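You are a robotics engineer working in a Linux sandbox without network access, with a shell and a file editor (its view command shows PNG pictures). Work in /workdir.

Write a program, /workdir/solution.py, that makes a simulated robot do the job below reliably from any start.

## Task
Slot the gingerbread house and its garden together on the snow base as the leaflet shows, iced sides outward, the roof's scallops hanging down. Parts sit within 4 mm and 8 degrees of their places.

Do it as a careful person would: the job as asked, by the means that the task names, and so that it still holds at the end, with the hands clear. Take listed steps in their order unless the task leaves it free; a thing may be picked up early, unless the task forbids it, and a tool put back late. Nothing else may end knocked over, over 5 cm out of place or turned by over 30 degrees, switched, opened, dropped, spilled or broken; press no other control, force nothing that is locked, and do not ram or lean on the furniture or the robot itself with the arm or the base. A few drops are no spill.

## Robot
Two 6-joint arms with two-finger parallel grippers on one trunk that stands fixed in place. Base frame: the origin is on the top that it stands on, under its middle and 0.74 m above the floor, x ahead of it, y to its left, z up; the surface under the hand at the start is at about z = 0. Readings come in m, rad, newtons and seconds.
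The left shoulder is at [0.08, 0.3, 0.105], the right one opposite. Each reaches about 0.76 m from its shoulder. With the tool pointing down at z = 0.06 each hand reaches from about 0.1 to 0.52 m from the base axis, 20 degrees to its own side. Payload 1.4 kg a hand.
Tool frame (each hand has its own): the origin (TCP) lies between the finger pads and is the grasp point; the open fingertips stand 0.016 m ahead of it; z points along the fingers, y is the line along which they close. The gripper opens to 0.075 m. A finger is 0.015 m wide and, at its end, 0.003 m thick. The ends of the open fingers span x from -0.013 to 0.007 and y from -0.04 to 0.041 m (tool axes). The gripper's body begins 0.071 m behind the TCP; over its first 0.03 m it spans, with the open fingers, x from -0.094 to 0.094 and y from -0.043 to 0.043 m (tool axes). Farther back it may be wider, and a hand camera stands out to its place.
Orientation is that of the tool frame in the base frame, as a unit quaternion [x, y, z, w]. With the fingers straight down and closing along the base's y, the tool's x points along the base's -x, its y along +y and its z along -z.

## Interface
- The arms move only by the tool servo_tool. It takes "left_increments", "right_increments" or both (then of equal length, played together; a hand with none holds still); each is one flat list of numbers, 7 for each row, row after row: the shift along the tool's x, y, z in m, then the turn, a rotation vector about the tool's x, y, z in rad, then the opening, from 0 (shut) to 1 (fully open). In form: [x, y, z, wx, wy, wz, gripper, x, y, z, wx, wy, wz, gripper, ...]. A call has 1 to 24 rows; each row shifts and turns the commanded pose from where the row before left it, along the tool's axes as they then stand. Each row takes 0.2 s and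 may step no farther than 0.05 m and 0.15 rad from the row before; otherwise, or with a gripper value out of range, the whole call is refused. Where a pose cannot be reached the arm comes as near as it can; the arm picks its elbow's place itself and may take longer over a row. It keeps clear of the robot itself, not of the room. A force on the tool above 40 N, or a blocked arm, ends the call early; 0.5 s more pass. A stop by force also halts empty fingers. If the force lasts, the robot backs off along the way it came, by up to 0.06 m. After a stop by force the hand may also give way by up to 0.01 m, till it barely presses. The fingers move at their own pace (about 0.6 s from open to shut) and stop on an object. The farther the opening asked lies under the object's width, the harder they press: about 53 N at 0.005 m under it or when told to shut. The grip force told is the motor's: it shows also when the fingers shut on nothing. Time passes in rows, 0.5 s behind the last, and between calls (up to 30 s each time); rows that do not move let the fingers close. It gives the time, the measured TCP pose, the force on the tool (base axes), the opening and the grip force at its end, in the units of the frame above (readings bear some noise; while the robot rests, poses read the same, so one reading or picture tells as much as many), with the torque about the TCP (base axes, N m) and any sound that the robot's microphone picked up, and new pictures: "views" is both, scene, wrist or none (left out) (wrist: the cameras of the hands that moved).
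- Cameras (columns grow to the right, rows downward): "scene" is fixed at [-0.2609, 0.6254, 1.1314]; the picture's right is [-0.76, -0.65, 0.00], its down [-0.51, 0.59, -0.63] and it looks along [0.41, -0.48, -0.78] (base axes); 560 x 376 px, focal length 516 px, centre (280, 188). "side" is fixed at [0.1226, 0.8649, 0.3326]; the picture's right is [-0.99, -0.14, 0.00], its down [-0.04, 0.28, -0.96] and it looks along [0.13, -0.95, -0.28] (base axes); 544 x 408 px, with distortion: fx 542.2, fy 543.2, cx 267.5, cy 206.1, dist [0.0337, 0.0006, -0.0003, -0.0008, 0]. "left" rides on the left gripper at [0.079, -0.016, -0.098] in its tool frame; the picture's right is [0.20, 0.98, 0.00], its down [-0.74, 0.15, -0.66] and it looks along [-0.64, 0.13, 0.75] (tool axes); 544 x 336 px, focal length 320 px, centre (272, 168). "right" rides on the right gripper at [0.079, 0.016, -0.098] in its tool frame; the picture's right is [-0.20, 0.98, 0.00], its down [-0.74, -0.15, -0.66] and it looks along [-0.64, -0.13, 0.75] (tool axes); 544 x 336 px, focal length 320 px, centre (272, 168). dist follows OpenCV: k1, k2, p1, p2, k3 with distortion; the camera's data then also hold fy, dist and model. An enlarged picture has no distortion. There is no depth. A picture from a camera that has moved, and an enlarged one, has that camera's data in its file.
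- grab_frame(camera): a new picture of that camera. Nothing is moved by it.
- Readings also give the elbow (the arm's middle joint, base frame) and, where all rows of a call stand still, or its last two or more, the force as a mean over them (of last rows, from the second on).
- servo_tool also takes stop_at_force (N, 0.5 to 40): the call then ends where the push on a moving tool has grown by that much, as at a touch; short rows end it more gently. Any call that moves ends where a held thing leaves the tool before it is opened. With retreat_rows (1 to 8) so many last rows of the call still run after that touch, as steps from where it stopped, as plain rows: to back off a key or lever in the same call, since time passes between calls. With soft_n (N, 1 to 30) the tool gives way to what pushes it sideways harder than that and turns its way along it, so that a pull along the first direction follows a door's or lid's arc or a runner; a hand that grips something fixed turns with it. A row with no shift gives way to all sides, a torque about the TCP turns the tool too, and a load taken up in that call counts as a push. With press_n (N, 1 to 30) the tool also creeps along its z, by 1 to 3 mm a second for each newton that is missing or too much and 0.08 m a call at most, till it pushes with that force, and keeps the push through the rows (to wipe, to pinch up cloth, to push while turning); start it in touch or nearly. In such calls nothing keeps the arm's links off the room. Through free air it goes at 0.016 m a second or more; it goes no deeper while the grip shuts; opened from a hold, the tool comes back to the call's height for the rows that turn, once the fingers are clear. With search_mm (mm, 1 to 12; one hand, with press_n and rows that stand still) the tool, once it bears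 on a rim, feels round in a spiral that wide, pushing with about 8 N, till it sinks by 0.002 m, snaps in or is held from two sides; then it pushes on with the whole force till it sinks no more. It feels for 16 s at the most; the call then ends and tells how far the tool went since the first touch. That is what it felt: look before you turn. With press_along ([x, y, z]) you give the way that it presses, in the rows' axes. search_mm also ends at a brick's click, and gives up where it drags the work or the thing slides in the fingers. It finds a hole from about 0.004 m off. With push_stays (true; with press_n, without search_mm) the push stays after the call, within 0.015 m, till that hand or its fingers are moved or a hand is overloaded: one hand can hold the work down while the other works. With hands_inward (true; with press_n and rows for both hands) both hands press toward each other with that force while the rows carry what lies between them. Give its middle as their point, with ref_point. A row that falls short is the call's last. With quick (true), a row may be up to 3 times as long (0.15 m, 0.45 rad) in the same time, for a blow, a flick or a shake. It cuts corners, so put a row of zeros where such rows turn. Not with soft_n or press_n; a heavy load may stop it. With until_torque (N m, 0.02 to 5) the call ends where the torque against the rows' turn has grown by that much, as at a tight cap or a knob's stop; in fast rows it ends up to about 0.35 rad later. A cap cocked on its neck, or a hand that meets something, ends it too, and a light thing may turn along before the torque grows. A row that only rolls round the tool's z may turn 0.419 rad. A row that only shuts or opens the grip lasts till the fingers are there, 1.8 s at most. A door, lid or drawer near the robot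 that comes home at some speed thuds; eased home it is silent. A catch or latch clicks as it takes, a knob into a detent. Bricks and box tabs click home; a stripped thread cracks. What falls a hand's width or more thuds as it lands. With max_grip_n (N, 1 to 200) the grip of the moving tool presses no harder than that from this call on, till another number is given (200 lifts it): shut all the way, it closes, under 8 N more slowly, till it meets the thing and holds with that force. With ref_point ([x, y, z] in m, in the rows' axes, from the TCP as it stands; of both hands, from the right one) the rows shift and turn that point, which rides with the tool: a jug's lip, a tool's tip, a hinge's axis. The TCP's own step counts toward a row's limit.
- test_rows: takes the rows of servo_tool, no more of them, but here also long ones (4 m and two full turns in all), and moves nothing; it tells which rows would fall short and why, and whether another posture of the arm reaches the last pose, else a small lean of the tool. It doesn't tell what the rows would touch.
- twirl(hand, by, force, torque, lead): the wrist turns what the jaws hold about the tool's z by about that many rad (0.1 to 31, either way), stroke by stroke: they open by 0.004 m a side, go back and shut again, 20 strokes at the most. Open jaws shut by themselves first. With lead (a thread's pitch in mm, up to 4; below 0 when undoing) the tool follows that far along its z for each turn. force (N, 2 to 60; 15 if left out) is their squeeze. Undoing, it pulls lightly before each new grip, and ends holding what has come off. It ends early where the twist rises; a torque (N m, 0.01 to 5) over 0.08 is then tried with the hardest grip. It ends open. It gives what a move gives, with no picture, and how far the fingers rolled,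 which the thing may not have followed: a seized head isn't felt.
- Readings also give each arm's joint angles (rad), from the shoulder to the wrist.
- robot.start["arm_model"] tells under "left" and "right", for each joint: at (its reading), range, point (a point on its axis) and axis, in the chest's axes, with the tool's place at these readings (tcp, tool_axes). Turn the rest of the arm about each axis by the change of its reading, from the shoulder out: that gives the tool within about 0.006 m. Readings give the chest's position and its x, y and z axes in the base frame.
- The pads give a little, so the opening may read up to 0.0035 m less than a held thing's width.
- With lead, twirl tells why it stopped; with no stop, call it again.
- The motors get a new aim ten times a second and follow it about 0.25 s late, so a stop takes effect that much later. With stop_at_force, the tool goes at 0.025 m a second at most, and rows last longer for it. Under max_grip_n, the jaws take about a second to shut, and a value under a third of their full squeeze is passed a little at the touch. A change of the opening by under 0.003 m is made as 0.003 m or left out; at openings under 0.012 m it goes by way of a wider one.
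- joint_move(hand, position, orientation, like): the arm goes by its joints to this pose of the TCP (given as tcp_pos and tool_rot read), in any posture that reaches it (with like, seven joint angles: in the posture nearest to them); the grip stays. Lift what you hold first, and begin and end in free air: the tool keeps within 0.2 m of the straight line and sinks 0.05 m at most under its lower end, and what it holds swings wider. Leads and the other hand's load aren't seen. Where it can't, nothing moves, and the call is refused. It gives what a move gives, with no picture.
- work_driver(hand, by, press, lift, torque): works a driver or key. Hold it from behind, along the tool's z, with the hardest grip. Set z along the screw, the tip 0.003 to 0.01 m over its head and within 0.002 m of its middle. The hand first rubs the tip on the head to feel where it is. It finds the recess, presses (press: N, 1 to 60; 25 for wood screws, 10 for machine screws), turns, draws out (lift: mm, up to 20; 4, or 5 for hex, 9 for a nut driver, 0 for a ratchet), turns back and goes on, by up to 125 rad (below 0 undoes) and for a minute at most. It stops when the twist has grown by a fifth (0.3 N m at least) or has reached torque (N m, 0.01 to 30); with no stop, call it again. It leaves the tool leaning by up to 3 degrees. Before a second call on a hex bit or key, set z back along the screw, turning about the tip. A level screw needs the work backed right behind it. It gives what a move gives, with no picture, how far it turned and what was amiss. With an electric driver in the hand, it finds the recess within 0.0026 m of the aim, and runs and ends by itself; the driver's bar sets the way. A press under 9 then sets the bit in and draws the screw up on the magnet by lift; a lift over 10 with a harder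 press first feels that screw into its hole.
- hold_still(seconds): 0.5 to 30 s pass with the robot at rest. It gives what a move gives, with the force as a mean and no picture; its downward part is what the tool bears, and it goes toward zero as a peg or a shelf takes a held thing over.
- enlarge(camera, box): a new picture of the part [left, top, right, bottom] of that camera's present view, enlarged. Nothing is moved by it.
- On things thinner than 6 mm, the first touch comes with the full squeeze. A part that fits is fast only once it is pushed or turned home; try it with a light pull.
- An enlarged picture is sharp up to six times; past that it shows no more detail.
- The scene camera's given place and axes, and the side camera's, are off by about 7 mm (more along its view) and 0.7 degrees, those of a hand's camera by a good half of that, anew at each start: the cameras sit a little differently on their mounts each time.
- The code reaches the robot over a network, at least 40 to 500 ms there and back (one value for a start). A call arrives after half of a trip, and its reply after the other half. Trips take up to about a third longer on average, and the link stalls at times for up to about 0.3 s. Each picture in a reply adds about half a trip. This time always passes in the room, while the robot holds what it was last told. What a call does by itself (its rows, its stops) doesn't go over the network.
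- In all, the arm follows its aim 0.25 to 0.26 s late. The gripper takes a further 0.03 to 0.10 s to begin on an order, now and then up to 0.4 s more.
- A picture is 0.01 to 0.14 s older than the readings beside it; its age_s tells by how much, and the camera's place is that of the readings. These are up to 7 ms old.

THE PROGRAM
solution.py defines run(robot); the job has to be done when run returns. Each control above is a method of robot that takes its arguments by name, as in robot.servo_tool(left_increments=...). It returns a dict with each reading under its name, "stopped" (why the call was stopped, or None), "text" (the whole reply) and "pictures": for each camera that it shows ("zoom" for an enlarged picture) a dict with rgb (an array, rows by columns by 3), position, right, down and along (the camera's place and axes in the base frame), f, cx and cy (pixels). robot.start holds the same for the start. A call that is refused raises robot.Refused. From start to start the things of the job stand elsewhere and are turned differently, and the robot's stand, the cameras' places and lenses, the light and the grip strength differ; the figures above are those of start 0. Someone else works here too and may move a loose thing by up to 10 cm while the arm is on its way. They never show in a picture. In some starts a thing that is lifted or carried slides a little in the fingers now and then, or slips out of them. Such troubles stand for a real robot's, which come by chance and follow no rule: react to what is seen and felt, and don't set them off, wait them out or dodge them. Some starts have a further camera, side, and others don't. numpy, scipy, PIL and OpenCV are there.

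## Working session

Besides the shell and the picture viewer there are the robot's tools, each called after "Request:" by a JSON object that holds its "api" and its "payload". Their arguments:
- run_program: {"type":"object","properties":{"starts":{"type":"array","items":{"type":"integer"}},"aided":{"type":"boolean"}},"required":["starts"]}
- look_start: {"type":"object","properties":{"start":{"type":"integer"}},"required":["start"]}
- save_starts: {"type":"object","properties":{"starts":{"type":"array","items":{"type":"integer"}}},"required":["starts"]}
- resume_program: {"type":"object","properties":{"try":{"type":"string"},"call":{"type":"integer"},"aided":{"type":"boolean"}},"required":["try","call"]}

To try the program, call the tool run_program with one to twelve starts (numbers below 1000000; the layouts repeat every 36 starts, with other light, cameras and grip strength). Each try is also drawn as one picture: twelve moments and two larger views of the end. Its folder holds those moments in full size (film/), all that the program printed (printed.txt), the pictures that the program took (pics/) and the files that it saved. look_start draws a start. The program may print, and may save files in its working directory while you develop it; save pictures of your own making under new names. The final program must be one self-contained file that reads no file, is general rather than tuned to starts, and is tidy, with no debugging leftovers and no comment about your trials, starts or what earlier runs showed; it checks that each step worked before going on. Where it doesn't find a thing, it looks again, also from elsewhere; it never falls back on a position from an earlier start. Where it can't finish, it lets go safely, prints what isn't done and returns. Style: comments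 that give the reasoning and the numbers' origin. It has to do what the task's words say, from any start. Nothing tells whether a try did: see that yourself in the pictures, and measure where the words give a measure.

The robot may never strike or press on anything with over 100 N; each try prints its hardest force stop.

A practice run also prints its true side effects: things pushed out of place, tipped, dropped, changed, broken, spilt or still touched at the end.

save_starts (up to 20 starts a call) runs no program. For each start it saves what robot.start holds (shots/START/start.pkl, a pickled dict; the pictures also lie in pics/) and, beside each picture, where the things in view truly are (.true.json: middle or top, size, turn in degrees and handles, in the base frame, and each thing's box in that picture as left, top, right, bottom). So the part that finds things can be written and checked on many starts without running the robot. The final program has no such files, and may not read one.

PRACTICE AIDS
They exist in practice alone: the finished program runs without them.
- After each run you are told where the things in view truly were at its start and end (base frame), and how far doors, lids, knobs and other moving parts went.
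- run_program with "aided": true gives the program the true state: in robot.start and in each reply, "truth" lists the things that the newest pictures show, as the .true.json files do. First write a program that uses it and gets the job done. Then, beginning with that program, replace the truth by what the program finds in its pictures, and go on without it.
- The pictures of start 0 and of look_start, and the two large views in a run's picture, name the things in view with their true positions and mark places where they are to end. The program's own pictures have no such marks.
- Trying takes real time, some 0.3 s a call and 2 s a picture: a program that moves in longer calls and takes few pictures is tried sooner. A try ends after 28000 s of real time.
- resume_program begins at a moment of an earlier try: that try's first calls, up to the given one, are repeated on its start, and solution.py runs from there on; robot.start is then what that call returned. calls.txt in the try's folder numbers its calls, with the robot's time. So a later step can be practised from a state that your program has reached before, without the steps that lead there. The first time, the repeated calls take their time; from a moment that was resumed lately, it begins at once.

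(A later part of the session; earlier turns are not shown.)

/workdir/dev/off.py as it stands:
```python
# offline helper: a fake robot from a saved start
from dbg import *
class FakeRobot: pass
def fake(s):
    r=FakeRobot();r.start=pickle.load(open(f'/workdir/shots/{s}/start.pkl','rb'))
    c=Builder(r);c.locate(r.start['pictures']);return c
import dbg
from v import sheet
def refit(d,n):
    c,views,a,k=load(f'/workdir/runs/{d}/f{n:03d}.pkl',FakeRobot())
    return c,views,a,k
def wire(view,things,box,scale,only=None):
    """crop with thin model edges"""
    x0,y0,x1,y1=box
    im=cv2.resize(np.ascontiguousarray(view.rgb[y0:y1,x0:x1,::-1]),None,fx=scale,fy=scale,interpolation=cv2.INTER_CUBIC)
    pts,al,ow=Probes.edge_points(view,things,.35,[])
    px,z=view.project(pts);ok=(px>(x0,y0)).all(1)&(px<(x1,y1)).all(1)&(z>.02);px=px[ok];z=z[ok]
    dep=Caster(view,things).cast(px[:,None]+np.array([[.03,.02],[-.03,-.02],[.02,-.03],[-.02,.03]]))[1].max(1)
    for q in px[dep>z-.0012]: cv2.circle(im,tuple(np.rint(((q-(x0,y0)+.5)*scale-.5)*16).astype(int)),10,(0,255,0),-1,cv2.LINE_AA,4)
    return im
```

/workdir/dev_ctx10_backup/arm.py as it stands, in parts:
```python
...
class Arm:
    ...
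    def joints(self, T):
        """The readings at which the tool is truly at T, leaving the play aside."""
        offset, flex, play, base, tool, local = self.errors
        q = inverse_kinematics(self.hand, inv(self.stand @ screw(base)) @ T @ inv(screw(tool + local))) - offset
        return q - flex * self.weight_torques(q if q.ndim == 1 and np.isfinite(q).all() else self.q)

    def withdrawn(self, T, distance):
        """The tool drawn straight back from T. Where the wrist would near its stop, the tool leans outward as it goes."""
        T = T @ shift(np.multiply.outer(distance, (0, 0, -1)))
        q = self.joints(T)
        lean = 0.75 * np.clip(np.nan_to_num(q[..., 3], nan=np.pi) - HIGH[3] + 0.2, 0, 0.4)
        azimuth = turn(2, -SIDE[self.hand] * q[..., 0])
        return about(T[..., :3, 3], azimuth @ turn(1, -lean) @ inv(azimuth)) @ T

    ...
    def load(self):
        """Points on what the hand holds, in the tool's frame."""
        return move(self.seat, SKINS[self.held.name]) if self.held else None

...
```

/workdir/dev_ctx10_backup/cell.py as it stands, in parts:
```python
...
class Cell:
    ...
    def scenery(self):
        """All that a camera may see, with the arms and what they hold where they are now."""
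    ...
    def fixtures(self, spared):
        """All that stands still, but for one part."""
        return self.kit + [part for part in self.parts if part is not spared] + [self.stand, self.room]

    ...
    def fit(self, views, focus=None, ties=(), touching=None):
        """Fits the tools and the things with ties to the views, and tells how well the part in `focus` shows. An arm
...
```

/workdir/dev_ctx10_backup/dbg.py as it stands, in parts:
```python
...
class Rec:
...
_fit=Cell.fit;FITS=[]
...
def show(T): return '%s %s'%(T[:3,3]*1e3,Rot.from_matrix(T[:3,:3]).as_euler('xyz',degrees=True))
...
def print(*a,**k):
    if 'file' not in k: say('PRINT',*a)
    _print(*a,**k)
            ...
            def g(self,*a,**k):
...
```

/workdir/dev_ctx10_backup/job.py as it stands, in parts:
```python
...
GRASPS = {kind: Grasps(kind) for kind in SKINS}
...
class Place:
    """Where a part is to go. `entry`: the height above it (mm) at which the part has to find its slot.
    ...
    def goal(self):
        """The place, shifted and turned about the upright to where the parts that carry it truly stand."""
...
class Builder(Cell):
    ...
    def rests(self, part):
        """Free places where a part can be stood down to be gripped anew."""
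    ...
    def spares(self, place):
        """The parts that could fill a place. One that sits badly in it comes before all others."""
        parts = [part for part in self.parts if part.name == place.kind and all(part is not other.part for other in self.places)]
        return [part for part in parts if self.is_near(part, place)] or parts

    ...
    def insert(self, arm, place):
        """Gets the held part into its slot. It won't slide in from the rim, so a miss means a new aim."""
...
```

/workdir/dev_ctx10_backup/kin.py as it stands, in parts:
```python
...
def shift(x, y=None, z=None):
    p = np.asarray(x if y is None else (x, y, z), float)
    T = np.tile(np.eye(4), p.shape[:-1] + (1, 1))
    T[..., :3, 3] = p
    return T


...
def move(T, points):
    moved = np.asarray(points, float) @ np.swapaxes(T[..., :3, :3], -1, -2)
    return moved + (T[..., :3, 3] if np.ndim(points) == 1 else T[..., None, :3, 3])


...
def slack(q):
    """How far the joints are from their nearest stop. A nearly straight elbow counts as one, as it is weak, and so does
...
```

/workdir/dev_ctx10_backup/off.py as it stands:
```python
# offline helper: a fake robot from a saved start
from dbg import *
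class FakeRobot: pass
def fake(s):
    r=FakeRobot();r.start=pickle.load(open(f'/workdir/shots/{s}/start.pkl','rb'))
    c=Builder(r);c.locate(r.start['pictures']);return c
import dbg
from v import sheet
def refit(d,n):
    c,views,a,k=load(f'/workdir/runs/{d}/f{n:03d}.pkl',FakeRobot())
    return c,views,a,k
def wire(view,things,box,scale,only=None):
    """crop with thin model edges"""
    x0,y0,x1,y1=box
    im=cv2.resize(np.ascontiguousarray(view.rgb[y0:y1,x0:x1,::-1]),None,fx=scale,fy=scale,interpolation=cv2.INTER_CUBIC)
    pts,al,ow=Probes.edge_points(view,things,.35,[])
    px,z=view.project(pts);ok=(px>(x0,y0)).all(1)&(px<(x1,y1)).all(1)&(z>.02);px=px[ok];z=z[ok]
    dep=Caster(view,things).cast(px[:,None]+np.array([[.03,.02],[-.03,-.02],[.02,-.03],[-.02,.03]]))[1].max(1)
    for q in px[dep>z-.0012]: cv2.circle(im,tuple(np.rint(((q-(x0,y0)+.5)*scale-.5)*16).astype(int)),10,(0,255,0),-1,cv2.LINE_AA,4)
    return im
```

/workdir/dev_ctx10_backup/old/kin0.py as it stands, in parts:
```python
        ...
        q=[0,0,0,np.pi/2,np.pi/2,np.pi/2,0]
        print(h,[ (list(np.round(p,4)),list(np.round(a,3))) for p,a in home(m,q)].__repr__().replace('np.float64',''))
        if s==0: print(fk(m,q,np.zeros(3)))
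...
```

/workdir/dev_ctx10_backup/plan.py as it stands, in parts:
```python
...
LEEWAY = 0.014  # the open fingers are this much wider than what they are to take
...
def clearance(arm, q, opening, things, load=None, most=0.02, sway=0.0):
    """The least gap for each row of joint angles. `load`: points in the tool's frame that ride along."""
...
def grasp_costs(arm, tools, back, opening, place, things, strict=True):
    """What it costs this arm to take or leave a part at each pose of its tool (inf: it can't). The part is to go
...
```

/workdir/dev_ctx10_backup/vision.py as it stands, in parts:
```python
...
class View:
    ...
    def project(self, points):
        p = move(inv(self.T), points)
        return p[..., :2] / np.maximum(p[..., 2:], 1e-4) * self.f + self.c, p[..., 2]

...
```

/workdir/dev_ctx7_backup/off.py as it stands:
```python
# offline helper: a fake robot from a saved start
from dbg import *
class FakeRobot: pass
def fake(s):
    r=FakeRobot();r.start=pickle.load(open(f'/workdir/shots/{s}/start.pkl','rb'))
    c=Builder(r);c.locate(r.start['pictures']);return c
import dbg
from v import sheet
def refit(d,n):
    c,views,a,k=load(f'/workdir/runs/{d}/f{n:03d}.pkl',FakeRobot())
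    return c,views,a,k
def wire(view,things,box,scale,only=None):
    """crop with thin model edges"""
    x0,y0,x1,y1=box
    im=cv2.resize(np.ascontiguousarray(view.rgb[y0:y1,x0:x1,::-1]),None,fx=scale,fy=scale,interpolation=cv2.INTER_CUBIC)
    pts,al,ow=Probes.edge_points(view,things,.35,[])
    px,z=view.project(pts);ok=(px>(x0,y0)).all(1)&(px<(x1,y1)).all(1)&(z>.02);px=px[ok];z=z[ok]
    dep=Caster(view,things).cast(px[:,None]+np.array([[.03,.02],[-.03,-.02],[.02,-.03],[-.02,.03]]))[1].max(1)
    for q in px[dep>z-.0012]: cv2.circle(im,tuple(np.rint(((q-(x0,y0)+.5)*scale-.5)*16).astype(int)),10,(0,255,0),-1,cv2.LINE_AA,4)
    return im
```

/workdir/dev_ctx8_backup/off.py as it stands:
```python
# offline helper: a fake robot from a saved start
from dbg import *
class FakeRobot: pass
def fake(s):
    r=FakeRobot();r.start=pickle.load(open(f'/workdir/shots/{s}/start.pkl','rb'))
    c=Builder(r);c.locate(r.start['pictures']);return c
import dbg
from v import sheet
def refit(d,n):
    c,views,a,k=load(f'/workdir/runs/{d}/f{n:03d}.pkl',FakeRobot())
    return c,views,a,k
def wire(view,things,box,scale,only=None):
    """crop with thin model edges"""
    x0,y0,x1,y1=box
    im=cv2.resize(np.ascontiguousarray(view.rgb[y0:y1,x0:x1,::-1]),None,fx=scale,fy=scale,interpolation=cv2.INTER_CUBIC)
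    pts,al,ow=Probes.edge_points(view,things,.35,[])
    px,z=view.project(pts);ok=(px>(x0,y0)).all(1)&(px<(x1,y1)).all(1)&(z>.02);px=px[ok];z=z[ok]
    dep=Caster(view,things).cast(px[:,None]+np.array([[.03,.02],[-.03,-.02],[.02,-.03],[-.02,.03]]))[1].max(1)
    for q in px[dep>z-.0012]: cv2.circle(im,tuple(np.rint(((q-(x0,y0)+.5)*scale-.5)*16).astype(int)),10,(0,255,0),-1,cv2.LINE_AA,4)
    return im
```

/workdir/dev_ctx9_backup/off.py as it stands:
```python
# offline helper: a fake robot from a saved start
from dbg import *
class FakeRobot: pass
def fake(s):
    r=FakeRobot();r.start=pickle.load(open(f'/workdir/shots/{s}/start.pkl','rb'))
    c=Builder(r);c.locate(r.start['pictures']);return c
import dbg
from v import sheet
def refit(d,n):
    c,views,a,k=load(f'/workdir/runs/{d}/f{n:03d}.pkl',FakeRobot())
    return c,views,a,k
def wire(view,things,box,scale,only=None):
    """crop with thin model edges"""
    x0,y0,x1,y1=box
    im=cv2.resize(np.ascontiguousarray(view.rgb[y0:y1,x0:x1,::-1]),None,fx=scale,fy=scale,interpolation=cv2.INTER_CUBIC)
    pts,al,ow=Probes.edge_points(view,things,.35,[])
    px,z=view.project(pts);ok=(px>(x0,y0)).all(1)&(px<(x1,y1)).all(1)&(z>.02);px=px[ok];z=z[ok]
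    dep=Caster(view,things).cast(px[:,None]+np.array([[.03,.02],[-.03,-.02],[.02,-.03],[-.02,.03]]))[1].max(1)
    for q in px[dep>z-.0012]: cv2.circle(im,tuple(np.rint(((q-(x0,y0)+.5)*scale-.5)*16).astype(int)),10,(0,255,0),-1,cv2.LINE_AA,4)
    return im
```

```bash
cat > /tmp/p8.py <<'E'
import sys,glob,warnings; sys.path.insert(0,'/workdir/dev'); warnings.simplefilter('ignore')
from off import *
from builtins import print
for d in ('054_start7','054_start1'):
    n,(b,)=load(f'/workdir/runs/{d}/c_06.pkl',FakeRobot())
    place=b.places[6];part=b.spares(place)[0];g=GRASPS['ridge']
    things=b.fixtures(part);stops=[Place('origin','ridge',part.T,0)]+b.rests(part)
    for a in b.arms.values():
        c=grasp_costs(a,place.goal()@g.poses,g.back,g.opening,place,things)
        C=np.array([grasp_costs(a,s.goal()@g.poses,g.back,g.opening,s,things).min(0) for s in stops])
        for k,i in zip(*np.nonzero(np.isfinite(c))):
            q=a.joints(place.goal()@g.poses[k,i])
            print(d[-6:],a.hand,k,i,show(g.poses[k,i]),'w%.0f'%(g.width[i]*1e3),'c %.2f+%.2f'%(c[k,i],g.cost[i]),'slack %.2f'%slack(q),''.join('x' if np.isfinite(x) else '.' for x in C[:,i]))
E
cd /tmp; python3 p8.py; grep -h "next_leg.*ridge" /workdir/runs/05[124]*/log.txt | sed -E 's/ +/ /g' | cut -c1-190
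```

```text
start7 left 0 956 [-76.5   5.5   4. ] [90.  0. 60.] w8 c 2.70+3.67 slack 0.23 ........
start7 left 0 958 [-77.6   2.8   4. ] [90.  0. 75.] w8 c 1.07+3.67 slack 0.30 ........
start7 left 0 960 [-78.   0.   4.] [90.  0. 90.] w8 c 1.74+3.67 slack 0.30 ........
start7 left 0 961 [-78.   0.   4.] [-90.  -0. -90.] w8 c 1.60+3.67 slack 0.28 ........
start7 left 1 1056 [-76.5   5.5   4. ] [90.  0. 60.] w8 c 2.70+3.67 slack 0.23 ........
start7 left 1 1058 [-77.6   2.8   4. ] [90.  0. 75.] w8 c 1.07+3.67 slack 0.30 ........
start7 left 1 1060 [-78.   0.   4.] [90.  0. 90.] w8 c 1.74+3.67 slack 0.30 ........
start7 left 1 1061 [-78.   0.   4.] [-90.   0. -90.] w8 c 1.60+3.67 slack 0.28 ........
start7 right 0 960 [-78.   0.   4.] [90.  0. 90.] w8 c 1.74+3.67 slack 0.37 ........
start7 right 0 961 [-78.   0.   4.] [-90.  -0. -90.] w8 c 1.60+3.67 slack 0.29 ........
start7 right 0 963 [-77.6  -2.8   4. ] [-90.   0. -75.] w8 c 1.07+3.67 slack 0.45 ........
start7 right 0 965 [-76.5  -5.5   4. ] [-90.   0. -60.] w8 c 2.90+3.67 slack 0.36 ........
start7 right 1 1060 [-78.   0.   4.] [90.  0. 90.] w8 c 1.74+3.67 slack 0.37 ........
start7 right 1 1061 [-78.   0.   4.] [-90.   0. -90.] w8 c 1.60+3.67 slack 0.29 ........
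start7 right 1 1063 [-77.6  -2.8   4. ] [-90.   0. -75.] w8 c 1.07+3.67 slack 0.45 ........
start7 right 1 1065 [-76.5  -5.5   4. ] [-90.   0. -60.] w8 c 2.90+3.67 slack 0.36 ........
start1 left 0 56 [-63.4   0.   16.6] [180.  15. 180.] w36 c 3.44+1.83 slack 0.23 x.x..x..
start1 left 0 124 [-53.4   0.   16.6] [180.  15. 180.] w36 c 3.53+1.58 slack 0.22 x.x..x..
start1 left 0 192 [-43.4   0.   16.6] [180.  15. 180.] w36 c 3.64+1.33 slack 0.21 ........
start1 left 0 264 [-33.4   0.   16.6] [180.  15. 180.] w36 c 3.79+1.08 slack 0.20 ........
start1 left 0 336 [-23.4   0.   16.6] [180.  15. 180.] w36 c 3.96+0.83 slack 0.18 x.......
start1 left 0 956 [-76.5   5.5   4. ] [90.  0. 60.] w8 c 3.28+3.67 slack 0.16 ........
start1 left 0 958 [-77.6   2.8   4. ] [90.  0. 75.] w8 c 1.02+3.67 slack 0.24 ........
start1 left 0 960 [-78.   0.   4.] [90.  0. 90.] w8 c 2.52+3.67 slack 0.24 ........
start1 left 0 961 [-78.   0.   4.] [-90.  -0. -90.] w8 c 1.71+3.67 slack 0.24 ........
start1 left 1 617 [-23.4   0.   16.6] [-180.   15. -180.] w36 c 3.96+0.83 slack 0.18 x.......
start1 left 1 689 [-33.4   0.   16.6] [-180.   15. -180.] w36 c 3.79+1.08 slack 0.20 ........
start1 left 1 759 [-43.4   0.   16.6] [-180.   15. -180.] w36 c 3.64+1.33 slack 0.21 ........
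start1 left 1 827 [-53.4   0.   16.6] [-180.   15. -180.] w36 c 3.53+1.58 slack 0.22 x.x..x..
start1 left 1 895 [-63.4   0.   16.6] [-180.   15. -180.] w36 c 3.44+1.83 slack 0.23 x.x..x..
start1 left 1 1056 [-76.5   5.5   4. ] [90.  0. 60.] w8 c 3.28+3.67 slack 0.16 ........
start1 left 1 1058 [-77.6   2.8   4. ] [90.  0. 75.] w8 c 1.02+3.67 slack 0.24 ........
start1 left 1 1060 [-78.   0.   4.] [90.  0. 90.] w8 c 2.52+3.67 slack 0.24 ........
start1 left 1 1061 [-78.   0.   4.] [-90.   0. -90.] w8 c 1.71+3.67 slack 0.24 ........
start1 right 0 960 [-78.   0.   4.] [90.  0. 90.] w8 c 2.34+3.67 slack 0.29 ........
start1 right 0 961 [-78.   0.   4.] [-90.  -0. -90.] w8 c 1.99+3.67 slack 0.22 ........
start1 right 0 963 [-77.6  -2.8   4. ] [-90.   0. -75.] w8 c 1.10+3.67 slack 0.32 ........
start1 right 0 965 [-76.5  -5.5   4. ] [-90.   0. -60.] w8 c 3.00+3.67 slack 0.23 ........
start1 right 1 1060 [-78.   0.   4.] [90.  0. 90.] w8 c 2.34+3.67 slack 0.29 ........
start1 right 1 1061 [-78.   0.   4.] [-90.   0. -90.] w8 c 1.99+3.67 slack 0.22 ........
start1 right 1 1063 [-77.6  -2.8   4. ] [-90.   0. -75.] w8 c 1.10+3.67 slack 0.32 ........
start1 right 1 1065 [-76.5  -5.5   4. ] [-90.   0. -60.] w8 c 3.00+3.67 slack 0.23 ........
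[484 1001] > next_leg (0) ridge EMPTY left [300. 392. 19.] [0. 0. 0.] -> ridge [395. 25. 133.3] [0. 0. 0.] grasp [-63.4 0. 16.6] [180. 15. 180.] w36
[490 1138] > next_leg (0) ridge EMPTY left [300. 392. 19.] [0. 0. 0.] -> ridge [395. 25. 133.3] [0. 0. 0.] grasp [-23.4 0. 16.6] [-180. 15. -180.] w36
[452 854] > next_leg (0) ridge EMPTY left [300. 392. 19.] [0. 0. 0.] -> ridge [395. 25. 133.3] [0. 0. 0.] grasp [-3.4 0. 16.6] [180. 15. 180.] w36
[399 807] > next_leg (0) ridge EMPTY left [300. 392. 19.] [0. 0. 0.] -> rest [275. 230. 21.] [0. 0. 0.] grasp [-0. 0. 12.] [180. 0. 180.] w36
[441 881] > next_leg (0) ridge EMPTY right [275. 230. 21.] [0. 0. 0.] -> ridge [395. 25. 133.3] [0. 0. 0.] grasp [-3.4 0. 16.6] [-180. 15. -180.] w36
[475 1024] > next_leg (0) ridge EMPTY left [300. 392. 19.] [0. 0. 0.] -> ridge [395. 25. 133.3] [0. 0. 0.] grasp [-53.4 0. 16.6] [-180. 15. -180.] w36
[471 928] > next_leg (0) ridge EMPTY left [300. 392. 19.] [0. 0. 0.] -> ridge [395. 25. 133.3] [0. 0. 0.] grasp [-63.4 0. 16.6] [-180. 15. -180.] w36
[488 925] > next_leg (0) ridge EMPTY left [300. 392. 19.] [0. 0. 0.] -> ridge [395. 25. 133.3] [0. 0. 0.] grasp [-63.4 0. 16.6] [180. 15. 180.] w36
[539 1160] > next_leg (0) ridge EMPTY left [300. 392. 19.] [0. 0. 0.] -> ridge [395. 25. 133.3] [0. 0. 0.] grasp [-23.4 0. 16.6] [180. 15. 180.] w36
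[425 764] > next_leg (0) ridge EMPTY left [300. 392. 19.] [0. 0. 0.] -> ridge [395. 25. 133.3] [0. 0. 0.] grasp [-3.4 0. 16.6] [-180. 15. -180.] w36
[496 948] > next_leg (0) ridge EMPTY left [300. 392. 19.] [0. 0. 0.] -> ridge [395. 25. 133.3] [0. 0. 0.] grasp [-63.4 0. 16.6] [-180. 15. -180.] w36
[489 883] > next_leg (0) ridge EMPTY 
[808 1386] > next_leg (0) ridge EMPTY 
[828 1426] > next_leg (0) ridge EMPTY 
[848 1465] > next_leg (0) ridge EMPTY 
```

```bash
cat > /tmp/p9.py <<'E'
import sys,glob,warnings; sys.path.insert(0,'/workdir/dev'); warnings.simplefilter('ignore')
from off import *
from builtins import print
for d in ('054_start7',):
    n,(b,)=load(f'/workdir/runs/{d}/c_06.pkl',FakeRobot())
    place=b.places[6];part=b.spares(place)[0];g=GRASPS['ridge']
    things=b.fixtures(part);stops=[Place('origin','ridge',part.T,0)]+b.rests(part)
    for a in b.arms.values():
        C=np.array([grasp_costs(a,s.goal()@g.poses,g.back,g.opening,s,things).min(0) for s in stops])
        tools=place.goal()@g.poses[0]
        Q=a.joints(np.array([tools, a.withdrawn(tools, g.back), shift(0, 0, place.rise) @ tools]))
        S=slack(Q)
        for i in np.nonzero((S[0]>0.05)&(g.width>.02)&(abs(g.poses[0,:,0,3]+.012)<.014))[0]:
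            gs=[(th.name,round(1e3*clearance(a,Q[0,i:i+1],g.opening[i]-sh,[th],most=.008)[0],1)) for sh in (0,LEEWAY) for th in things]
            print(a.hand,i,show(g.poses[0,i]),'back %.0f'%(g.back[i]*1e3),'slack',np.round(S[:,i],2).tolist(),[x for x in gs if x[1]<8],''.join('x' if np.isfinite(x) else '.' for x in C[:,i]))
E
cd /tmp; python3 p9.py | sed -E 's/np.float64//g; s/ +/ /g' | cut -c1-220
```

```text
left 296 [-25.7 0. 9.7] [180. 45. 180.] back 42 slack [0.78, 0.63, 0.67] [('roof', (0.9)), ('roof', (0.7)), ('roof', (0.0)), ('roof', (0.0))] x.......
left 298 [-24. 0. 10.9] [180. 30. 180.] back 36 slack [0.45, 0.32, 0.34] [('roof', (0.8)), ('roof', (0.6)), ('roof', (0.0)), ('roof', (0.0))] x.......
left 300 [-22.1 0. 11.7] [180. 15. 180.] back 31 slack [0.11, 0.29, -0.03] [('roof', (1.1)), ('roof', (1.0)), ('roof', (0.0)), ('roof', (0.0))] x.......
left 336 [-23.4 0. 16.6] [180. 15. 180.] back 26 slack [0.08, 0.29, -0.06] [('roof', (4.6)), ('roof', (4.4)), ('roof', (1.2)), ('roof', (1.1))] x.......
left 362 [-17.7 0. 6.1] [180. 75. 180.] back 64 slack [0.62, 0.48, 0.63] [('roof', (2.0)), ('roof', (1.8)), ('roof', (0.0)), ('roof', (0.0))] ........
left 363 [-16.9 0. 8. ] [180. 60. 180.] back 52 slack [0.81, 0.73, 0.81] [('roof', (1.5)), ('roof', (1.3)), ('roof', (0.0)), ('roof', (0.0))] ........
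left 364 [-15.7 0. 9.7] [180. 45. 180.] back 43 slack [0.78, 0.63, 0.68] [('roof', (0.9)), ('roof', (0.7)), ('roof', (0.0)), ('roof', (0.0))] x.x.xx.x
left 366 [-14. 0. 10.9] [180. 30. 180.] back 35 slack [0.44, 0.32, 0.33] [('roof', (0.8)), ('roof', (0.6)), ('roof', (0.0)), ('roof', (0.0))] x.x..x..
left 368 [-12.1 0. 11.7] [180. 15. 180.] back 31 slack [0.08, 0.32, -0.07] [('roof', (1.1)), ('roof', (0.9)), ('roof', (0.0)), ('roof', (0.0))] x.x..x..
left 395 [-22.6 0. 7.4] [180. 75. 180.] back 59 slack [0.61, 0.48, 0.61] [('roof', (3.0)), ('roof', (2.7)), ('roof', (0.0)), ('roof', (0.0))] ........
left 396 [-21.3 0. 10.5] [180. 60. 180.] back 47 slack [0.8, 0.73, 0.8] [('roof', (3.3)), ('roof', (3.0)), ('roof', (0.0)), ('roof', (0.0))] ........
left 398 [-19.2 0. 13.2] [180. 45. 180.] back 38 slack [0.77, 0.63, 0.66] [('roof', (3.4)), ('roof', (3.2)), ('roof', (0.0)), ('roof', (0.0))] x.x..x..
left 400 [-16.5 0. 15.3] [180. 30. 180.] back 30 slack [0.43, 0.32, 0.31] [('roof', (3.9)), ('roof', (3.6)), ('roof', (0.2)), ('roof', (0.3))] x.x.xxx.
left 402 [-13.4 0. 16.6] [180. 15. 180.] back 26 slack [0.06, 0.32, -0.1] [('roof', (4.6)), ('roof', (4.3)), ('roof', (1.2)), ('roof', (1.1))] x.x..x..
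left 432 [-7.7 0. 6.1] [180. 75. 180.] back 74 slack [0.65, 0.48, 0.65] [('roof', (2.0)), ('roof', (1.8)), ('roof', (0.0)), ('roof', (0.0))] ........
left 433 [-6.9 0. 8. ] [180. 60. 180.] back 57 slack [0.82, 0.74, 0.82] [('roof', (1.5)), ('roof', (1.2)), ('roof', (0.0)), ('roof', (0.0))] ........
left 434 [-5.7 0. 9.7] [180. 45. 180.] back 44 slack [0.79, 0.64, 0.69] [('roof', (0.9)), ('roof', (0.7)), ('roof', (0.0)), ('roof', (0.0))] x.xx.x..
left 436 [-4. 0. 10.9] [180. 30. 180.] back 36 slack [0.44, 0.31, 0.33] [('roof', (0.8)), ('roof', (0.6)), ('roof', (0.0)), ('roof', (0.0))] x.xxxxx.
left 438 [-2.1 0. 11.7] [180. 15. 180.] back 31 slack [0.06, 0.36, -0.12] [('roof', (1.1)), ('roof', (0.9)), ('roof', (0.0)), ('roof', (0.0))] xxxxxxx.
left 468 [-12.6 0. 7.4] [180. 75. 180.] back 69 slack [0.64, 0.48, 0.64] [('roof', (3.0)), ('roof', (2.7)), ('roof', (0.0)), ('roof', (0.0))] ........
left 469 [-11.3 0. 10.5] [180. 60. 180.] back 52 slack [0.82, 0.74, 0.82] [('roof', (3.3)), ('roof', (3.0)), ('roof', (0.0)), ('roof', (0.0))] ........
left 470 [-9.2 0. 13.2] [180. 45. 180.] back 39 slack [0.77, 0.64, 0.67] [('roof', (3.4)), ('roof', (3.2)), ('roof', (0.0)), ('roof', (0.0))] x.xxxx.x
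left 472 [-6.5 0. 15.3] [180. 30. 180.] back 31 slack [0.42, 0.31, 0.31] [('roof', (3.9)), ('roof', (3.6)), ('roof', (0.2)), ('roof', (0.3))] x.xxxxx.
left 536 [-2.6 0. 7.4] [180. 75. 180.] back 70 slack [0.66, 0.5, 0.66] [('roof', (3.0)), ('roof', (2.7)), ('stick', (7.6)), ('roof', (0.0)), ('roof', (0.0)), ('stick', (7.6))] ........
left 537 [-1.3 0. 10.5] [180. 60. 180.] back 54 slack [0.83, 0.76, 0.83] [('roof', (3.3)), ('roof', (3.0)), ('roof', (0.0)), ('roof', (0.0))] ........
left 538 [ 0.8 0. 13.2] [180. 45. 180.] back 37 slack [0.78, 0.66, 0.68] [('roof', (3.4)), ('roof', (3.1)), ('roof', (0.0)), ('roof', (0.0))] x.xxxxxx
right 296 [-25.7 0. 9.7] [180. 45. 180.] back 42 slack [0.65, 0.51, 0.54] [('roof', (0.9)), ('roof', (0.7)), ('roof', (0.0)), ('roof', (0.0))] ........
right 298 [-24. 0. 10.9] [180. 30. 180.] back 36 slack [0.28, 0.22, 0.16] [('roof', (0.8)), ('roof', (0.6)), ('roof', (0.0)), ('roof', (0.0))] ........
right 362 [-17.7 0. 6.1] [180. 75. 180.] back 64 slack [0.59, 0.46, 0.59] [('roof', (2.0)), ('roof', (1.8)), ('roof', (0.0)), ('roof', (0.0))] ........
right 363 [-16.9 0. 8. ] [180. 60. 180.] back 52 slack [0.77, 0.71, 0.77] [('roof', (1.5)), ('roof', (1.3)), ('roof', (0.0)), ('roof', (0.0))] ........
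right 364 [-15.7 0. 9.7] [180. 45. 180.] back 43 slack [0.65, 0.51, 0.55] [('roof', (0.9)), ('roof', (0.7)), ('roof', (0.0)), ('roof', (0.0))] ........
right 366 [-14. 0. 10.9] [180. 30. 180.] back 35 slack [0.27, 0.23, 0.14] [('roof', (0.8)), ('roof', (0.6)), ('roof', (0.0)), ('roof', (0.0))] ........
right 395 [-22.6 0. 7.4] [180. 75. 180.] back 59 slack [0.58, 0.46, 0.58] [('roof', (3.0)), ('roof', (2.7)), ('roof', (0.0)), ('roof', (0.0))] ........
right 396 [-21.3 0. 10.5] [180. 60. 180.] back 47 slack [0.77, 0.71, 0.77] [('roof', (3.3)), ('roof', (3.0)), ('roof', (0.0)), ('roof', (0.0))] ........
right 398 [-19.2 0. 13.2] [180. 45. 180.] back 38 slack [0.63, 0.51, 0.53] [('roof', (3.4)), ('roof', (3.2)), ('roof', (0.0)), ('roof', (0.0))] ........
right 400 [-16.5 0. 15.3] [180. 30. 180.] back 30 slack [0.25, 0.23, 0.12] [('roof', (3.9)), ('roof', (3.6)), ('roof', (0.2)), ('roof', (0.3))] .......x
right 432 [-7.7 0. 6.1] [180. 75. 180.] back 74 slack [0.61, 0.47, 0.61] [('roof', (2.0)), ('roof', (1.8)), ('roof', (0.0)), ('roof', (0.0))] ........
right 433 [-6.9 0. 8. ] [180. 60. 180.] back 57 slack [0.79, 0.72, 0.79] [('roof', (1.5)), ('roof', (1.2)), ('roof', (0.0)), ('roof', (0.0))] ........
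right 434 [-5.7 0. 9.7] [180. 45. 180.] back 44 slack [0.65, 0.52, 0.55] [('roof', (0.9)), ('roof', (0.7)), ('roof', (0.0)), ('roof', (0.0))] ...x....
right 436 [-4. 0. 10.9] [180. 30. 180.] back 36 slack [0.25, 0.24, 0.12] [('roof', (0.8)), ('roof', (0.6)), ('roof', (0.0)), ('roof', (0.0))] .......x
right 468 [-12.6 0. 7.4] [180. 75. 180.] back 69 slack [0.6, 0.47, 0.6] [('roof', (3.0)), ('roof', (2.7)), ('roof', (0.0)), ('roof', (0.0))] ........
right 469 [-11.3 0. 10.5] [180. 60. 180.] back 52 slack [0.78, 0.72, 0.78] [('roof', (3.3)), ('roof', (3.0)), ('roof', (0.0)), ('roof', (0.0))] ........
right 470 [-9.2 0. 13.2] [180. 45. 180.] back 39 slack [0.64, 0.52, 0.53] [('roof', (3.4)), ('roof', (3.2)), ('roof', (0.0)), ('roof', (0.0))] ...x...x
right 472 [-6.5 0. 15.3] [180. 30. 180.] back 31 slack [0.24, 0.24, 0.1] [('roof', (3.9)), ('roof', (3.6)), ('roof', (0.2)), ('roof', (0.3))] .......x
right 536 [-2.6 0. 7.4] [180. 75. 180.] back 70 slack [0.62, 0.48, 0.62] [('roof', (3.0)), ('roof', (2.7)), ('roof', (0.0)), ('roof', (0.0))] ........
right 537 [-1.3 0. 10.5] [180. 60. 180.] back 54 slack [0.8, 0.73, 0.8] [('roof', (3.3)), ('roof', (3.0)), ('roof', (0.0)), ('roof', (0.0))] ........
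right 538 [ 0.8 0. 13.2] [180. 45. 180.] back 37 slack [0.64, 0.53, 0.53] [('roof', (3.4)), ('roof', (3.1)), ('roof', (0.0)), ('roof', (0.0))] ...x....
```

```bash
cat > /tmp/t20.py <<'E'
import sys,glob,warnings; sys.path.insert(0,'/workdir/dev'); warnings.simplefilter('ignore')
from off import *
from builtins import print
d=sys.argv[1];ims=[]
for n in map(int,sys.argv[2:]):
    c,views,a,k=refit(d,n)
    part=a[0].thing
    sh=Cell.fit(c,views,*a,**k) if 0 else dbg._fit(c,views,*a,**k)
    things=c.scenery();row=[]
    for v in views[:2]:
        px=v.project(move(part.T,part.shape.middle))[0];r=int(0.028*v.f/v.project(move(part.T,part.shape.middle))[1])
        r=min(r,160);x,y=np.clip(px,r,v.size-r-1).astype(int)
        row.append(cv2.resize(wire(v,things,(x-r,y-r,x+r,y+r),400/(2*r)),(400,400)))
    if len(row)<2: row.append(row[0]*0)
    ims.append(np.vstack(row));print(n,'%.2f'%sh,show(part.T))
cv2.imwrite('/tmp/a.jpg',np.hstack(ims))
E
cd /tmp; awk -F'[][ ]' -v a=1170 -v b=1197 '/^\[[0-9]/{n=$2} n>=a&&n<=b' /workdir/runs/054_start6/log.txt | grep "\] fit\|gumdrop 0" | cut -c1-120; python3 t20.py 054_start6 214 215 216 218
```

```text
[1170 2226] fit 213 0.2s x1 share 0.59 | left f320 0.94 d[-0.4 -0.1 -0.7 -0.6  0.3  1.8] | right f320 0.93 d[ 0.  -0.  -
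      gumdrop 0.59 at [ 200.9 -135.1   -3.5] [ 1.8 -1.6 17.1] sd [ 0.4  0.2  0.9  6.9 16.9  4. ] seat d[-0.1  0.   0.1  
[1175 2238] fit 214 0.3s x2 share 0.30 | left f320 0.92 d[ 0.5 -0.4  0.6  1.3  0.8 -1.7]
      gumdrop 0.15 at [ 201.3 -135.8   -1.3] [ 0.9 -0.4 17.5] sd [0.2 0.3 0.5 9.9 9.8 2. ]
[1180 2241] fit 215 0.3s x2 share 0.41 | left f320 0.96 d[ 0.4 -0.1  0.1  0.   0.1  0. ]
      gumdrop 0.41 at [ 201.5 -135.4   -1.4] [ 0.8 -0.4 17.5] sd [0.2 0.2 0.5 9.5 9.6 2. ]
[1197 2263] fit 216 1.1s x2 share 0.27 | left f320 0.85 d[-0.5  0.7 -0.  -0.4 -4.1  2.6] | right f1219 0.62 d[ 0.6 -1.1 
      gumdrop 0.27 at [367.8  24.4 159.3] [ 1.7  0.4 -0.4] sd [ 0.3  0.2  0.3  8.4 27.9  4. ]
214 0.30 [ 201.3 -135.8   -1.3] [ 0.9 -0.4 17.5]
215 0.41 [ 201.5 -135.4   -1.4] [ 0.8 -0.4 17.5]
216 0.27 [365.5  24.  158.8] [ 1.6  0.7 -0.4]
218 0.25 [365.3  25.1 156.6] [ 1.9  1.  -0.3]
```

View /tmp/a.jpg

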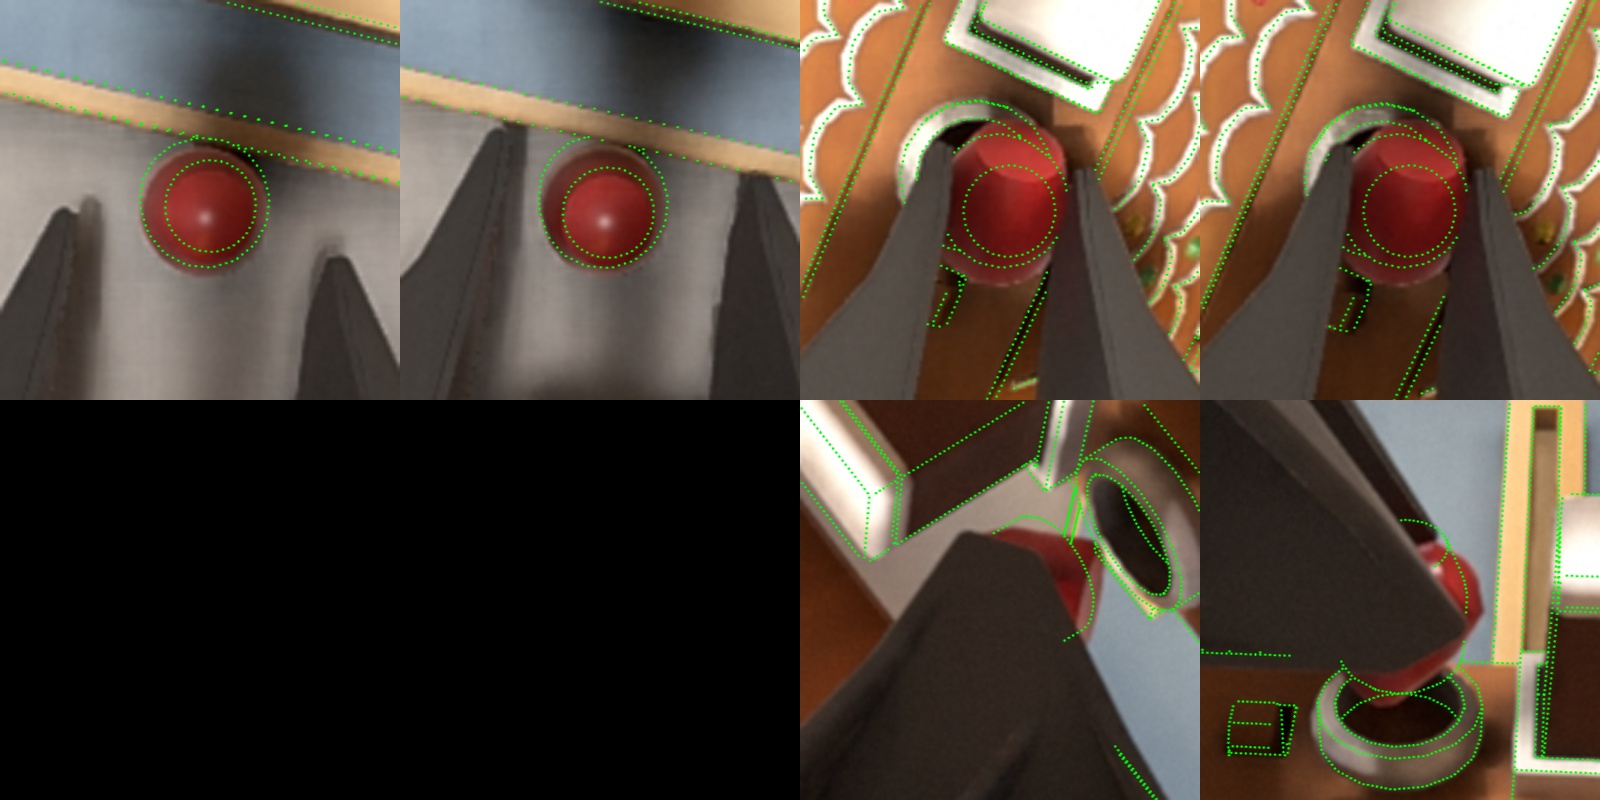

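```bash
cd /workdir/runs; for d in 05[0-4]_start*; do awk -v d=$d '/=====/{p=$4" "$5} /SEATJUMP/{j=$0; getline n; print d, p, j}' $d/log.txt; done | sed -E 's/ +/ /g; s/\[[0-9]+ [0-9]+\] SEATJUMP//' | cut -c1-120 | awk '{k=$1$2$3; c[k]++; if(c[k]<=2) print}' | head -60; ls 054_start0 | grep -v "^f[0-9]\|^c_"; cat 054_start0/printed.txt | head
```

```text
050_start0 left roof  200 [-0.1 0.1 -2.8 -0.1 3. -2.5] share 0.41
050_start0 left roof  206 [ 0.1 0. -2.6 -0.3 1.8 -1.8] share 0.41
050_start0 right roof  305 [ 1.2 -0.1 2.6 1.7 -13.7 0.7] share 0.81
050_start0 right roof  316 [-2.4 0.1 -1.4 0.2 -7. 1.1] share 0.84
050_start0 left fence  391 [ 4.4 1.5 -6.3 -26. 56.6 2.7] share 0.75
050_start0 left fence  392 [ -5.1 -1. 7. -21.3 -52.3 1.4] share 0.60
050_start0 right fence  435 [ 2.4 1.1 -4.9 -11.4 40.7 0.1] share 0.74
050_start0 right fence  436 [ -1.1 -0.5 -0.3 5.5 -62. -4.4] share 0.69
050_start16 back gumdrop  107 [-3.5 -0. 0.8 0.1 6.9 0.1] share 0.57
050_start16 back gumdrop  150 [ -7.8 0.5 7.3 -0.9 -40.9 -0.2] share 0.52
050_start16 front gumdrop  161 [-8.7 -1.1 8.5 0.8 38.2 0.9] share 0.71
050_start16 left fence  262 [ 3.6 -1.1 -5.9 8.2 34.7 -1.1] share 0.75
050_start16 left fence  264 [ 6.4 -1.9 -6.9 13. 64. -11.6] share 0.63
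050_start2 window gable  43 [ 5.1 -0.5 -1.2 -2.5 35.1 -3.2] share 0.64
051_start0 front gumdrop  114 [ 0.5 -0.1 -1.6 -2.5 73.8 -1.8] share 0.66
051_start16 back gumdrop  90 [ 1.1 -0.1 0. 0.1 -52. 0. ] share 0.71
051_start2 window gable  39 [ 5.4 -0.2 -2.8 -1.3 -2.6 -4.5] share 0.74
054_start0 front gumdrop  107 [ -0.2 -0.1 -0.3 0.1 -57.4 -0. ] share 0.64
054_start2 window gable  43 [ 5.3 -0.2 -4.5 -1.7 -0.2 -3.9] share 0.81
054_start2 window gable  49 [ -0.6 -0. -0.9 -2.1 114.1 -0. ] share 0.62
calls.pkl
calls.txt
film
film.png
log.txt
pics
printed.txt
solution.py
chimney: the chimney is not where it should be
chimney: no part was found that a hand can take there
left fence: the part could not be put anywhere
left fence: the fence is not where it should be
right fence: no part was found that a hand can take there
chimney: no part was found that a hand can take there
right fence: no part was found that a hand can take there
chimney: no part was found that a hand can take there
right fence: no part was found that a hand can take there
chimney: no part was found that a hand can take there
```

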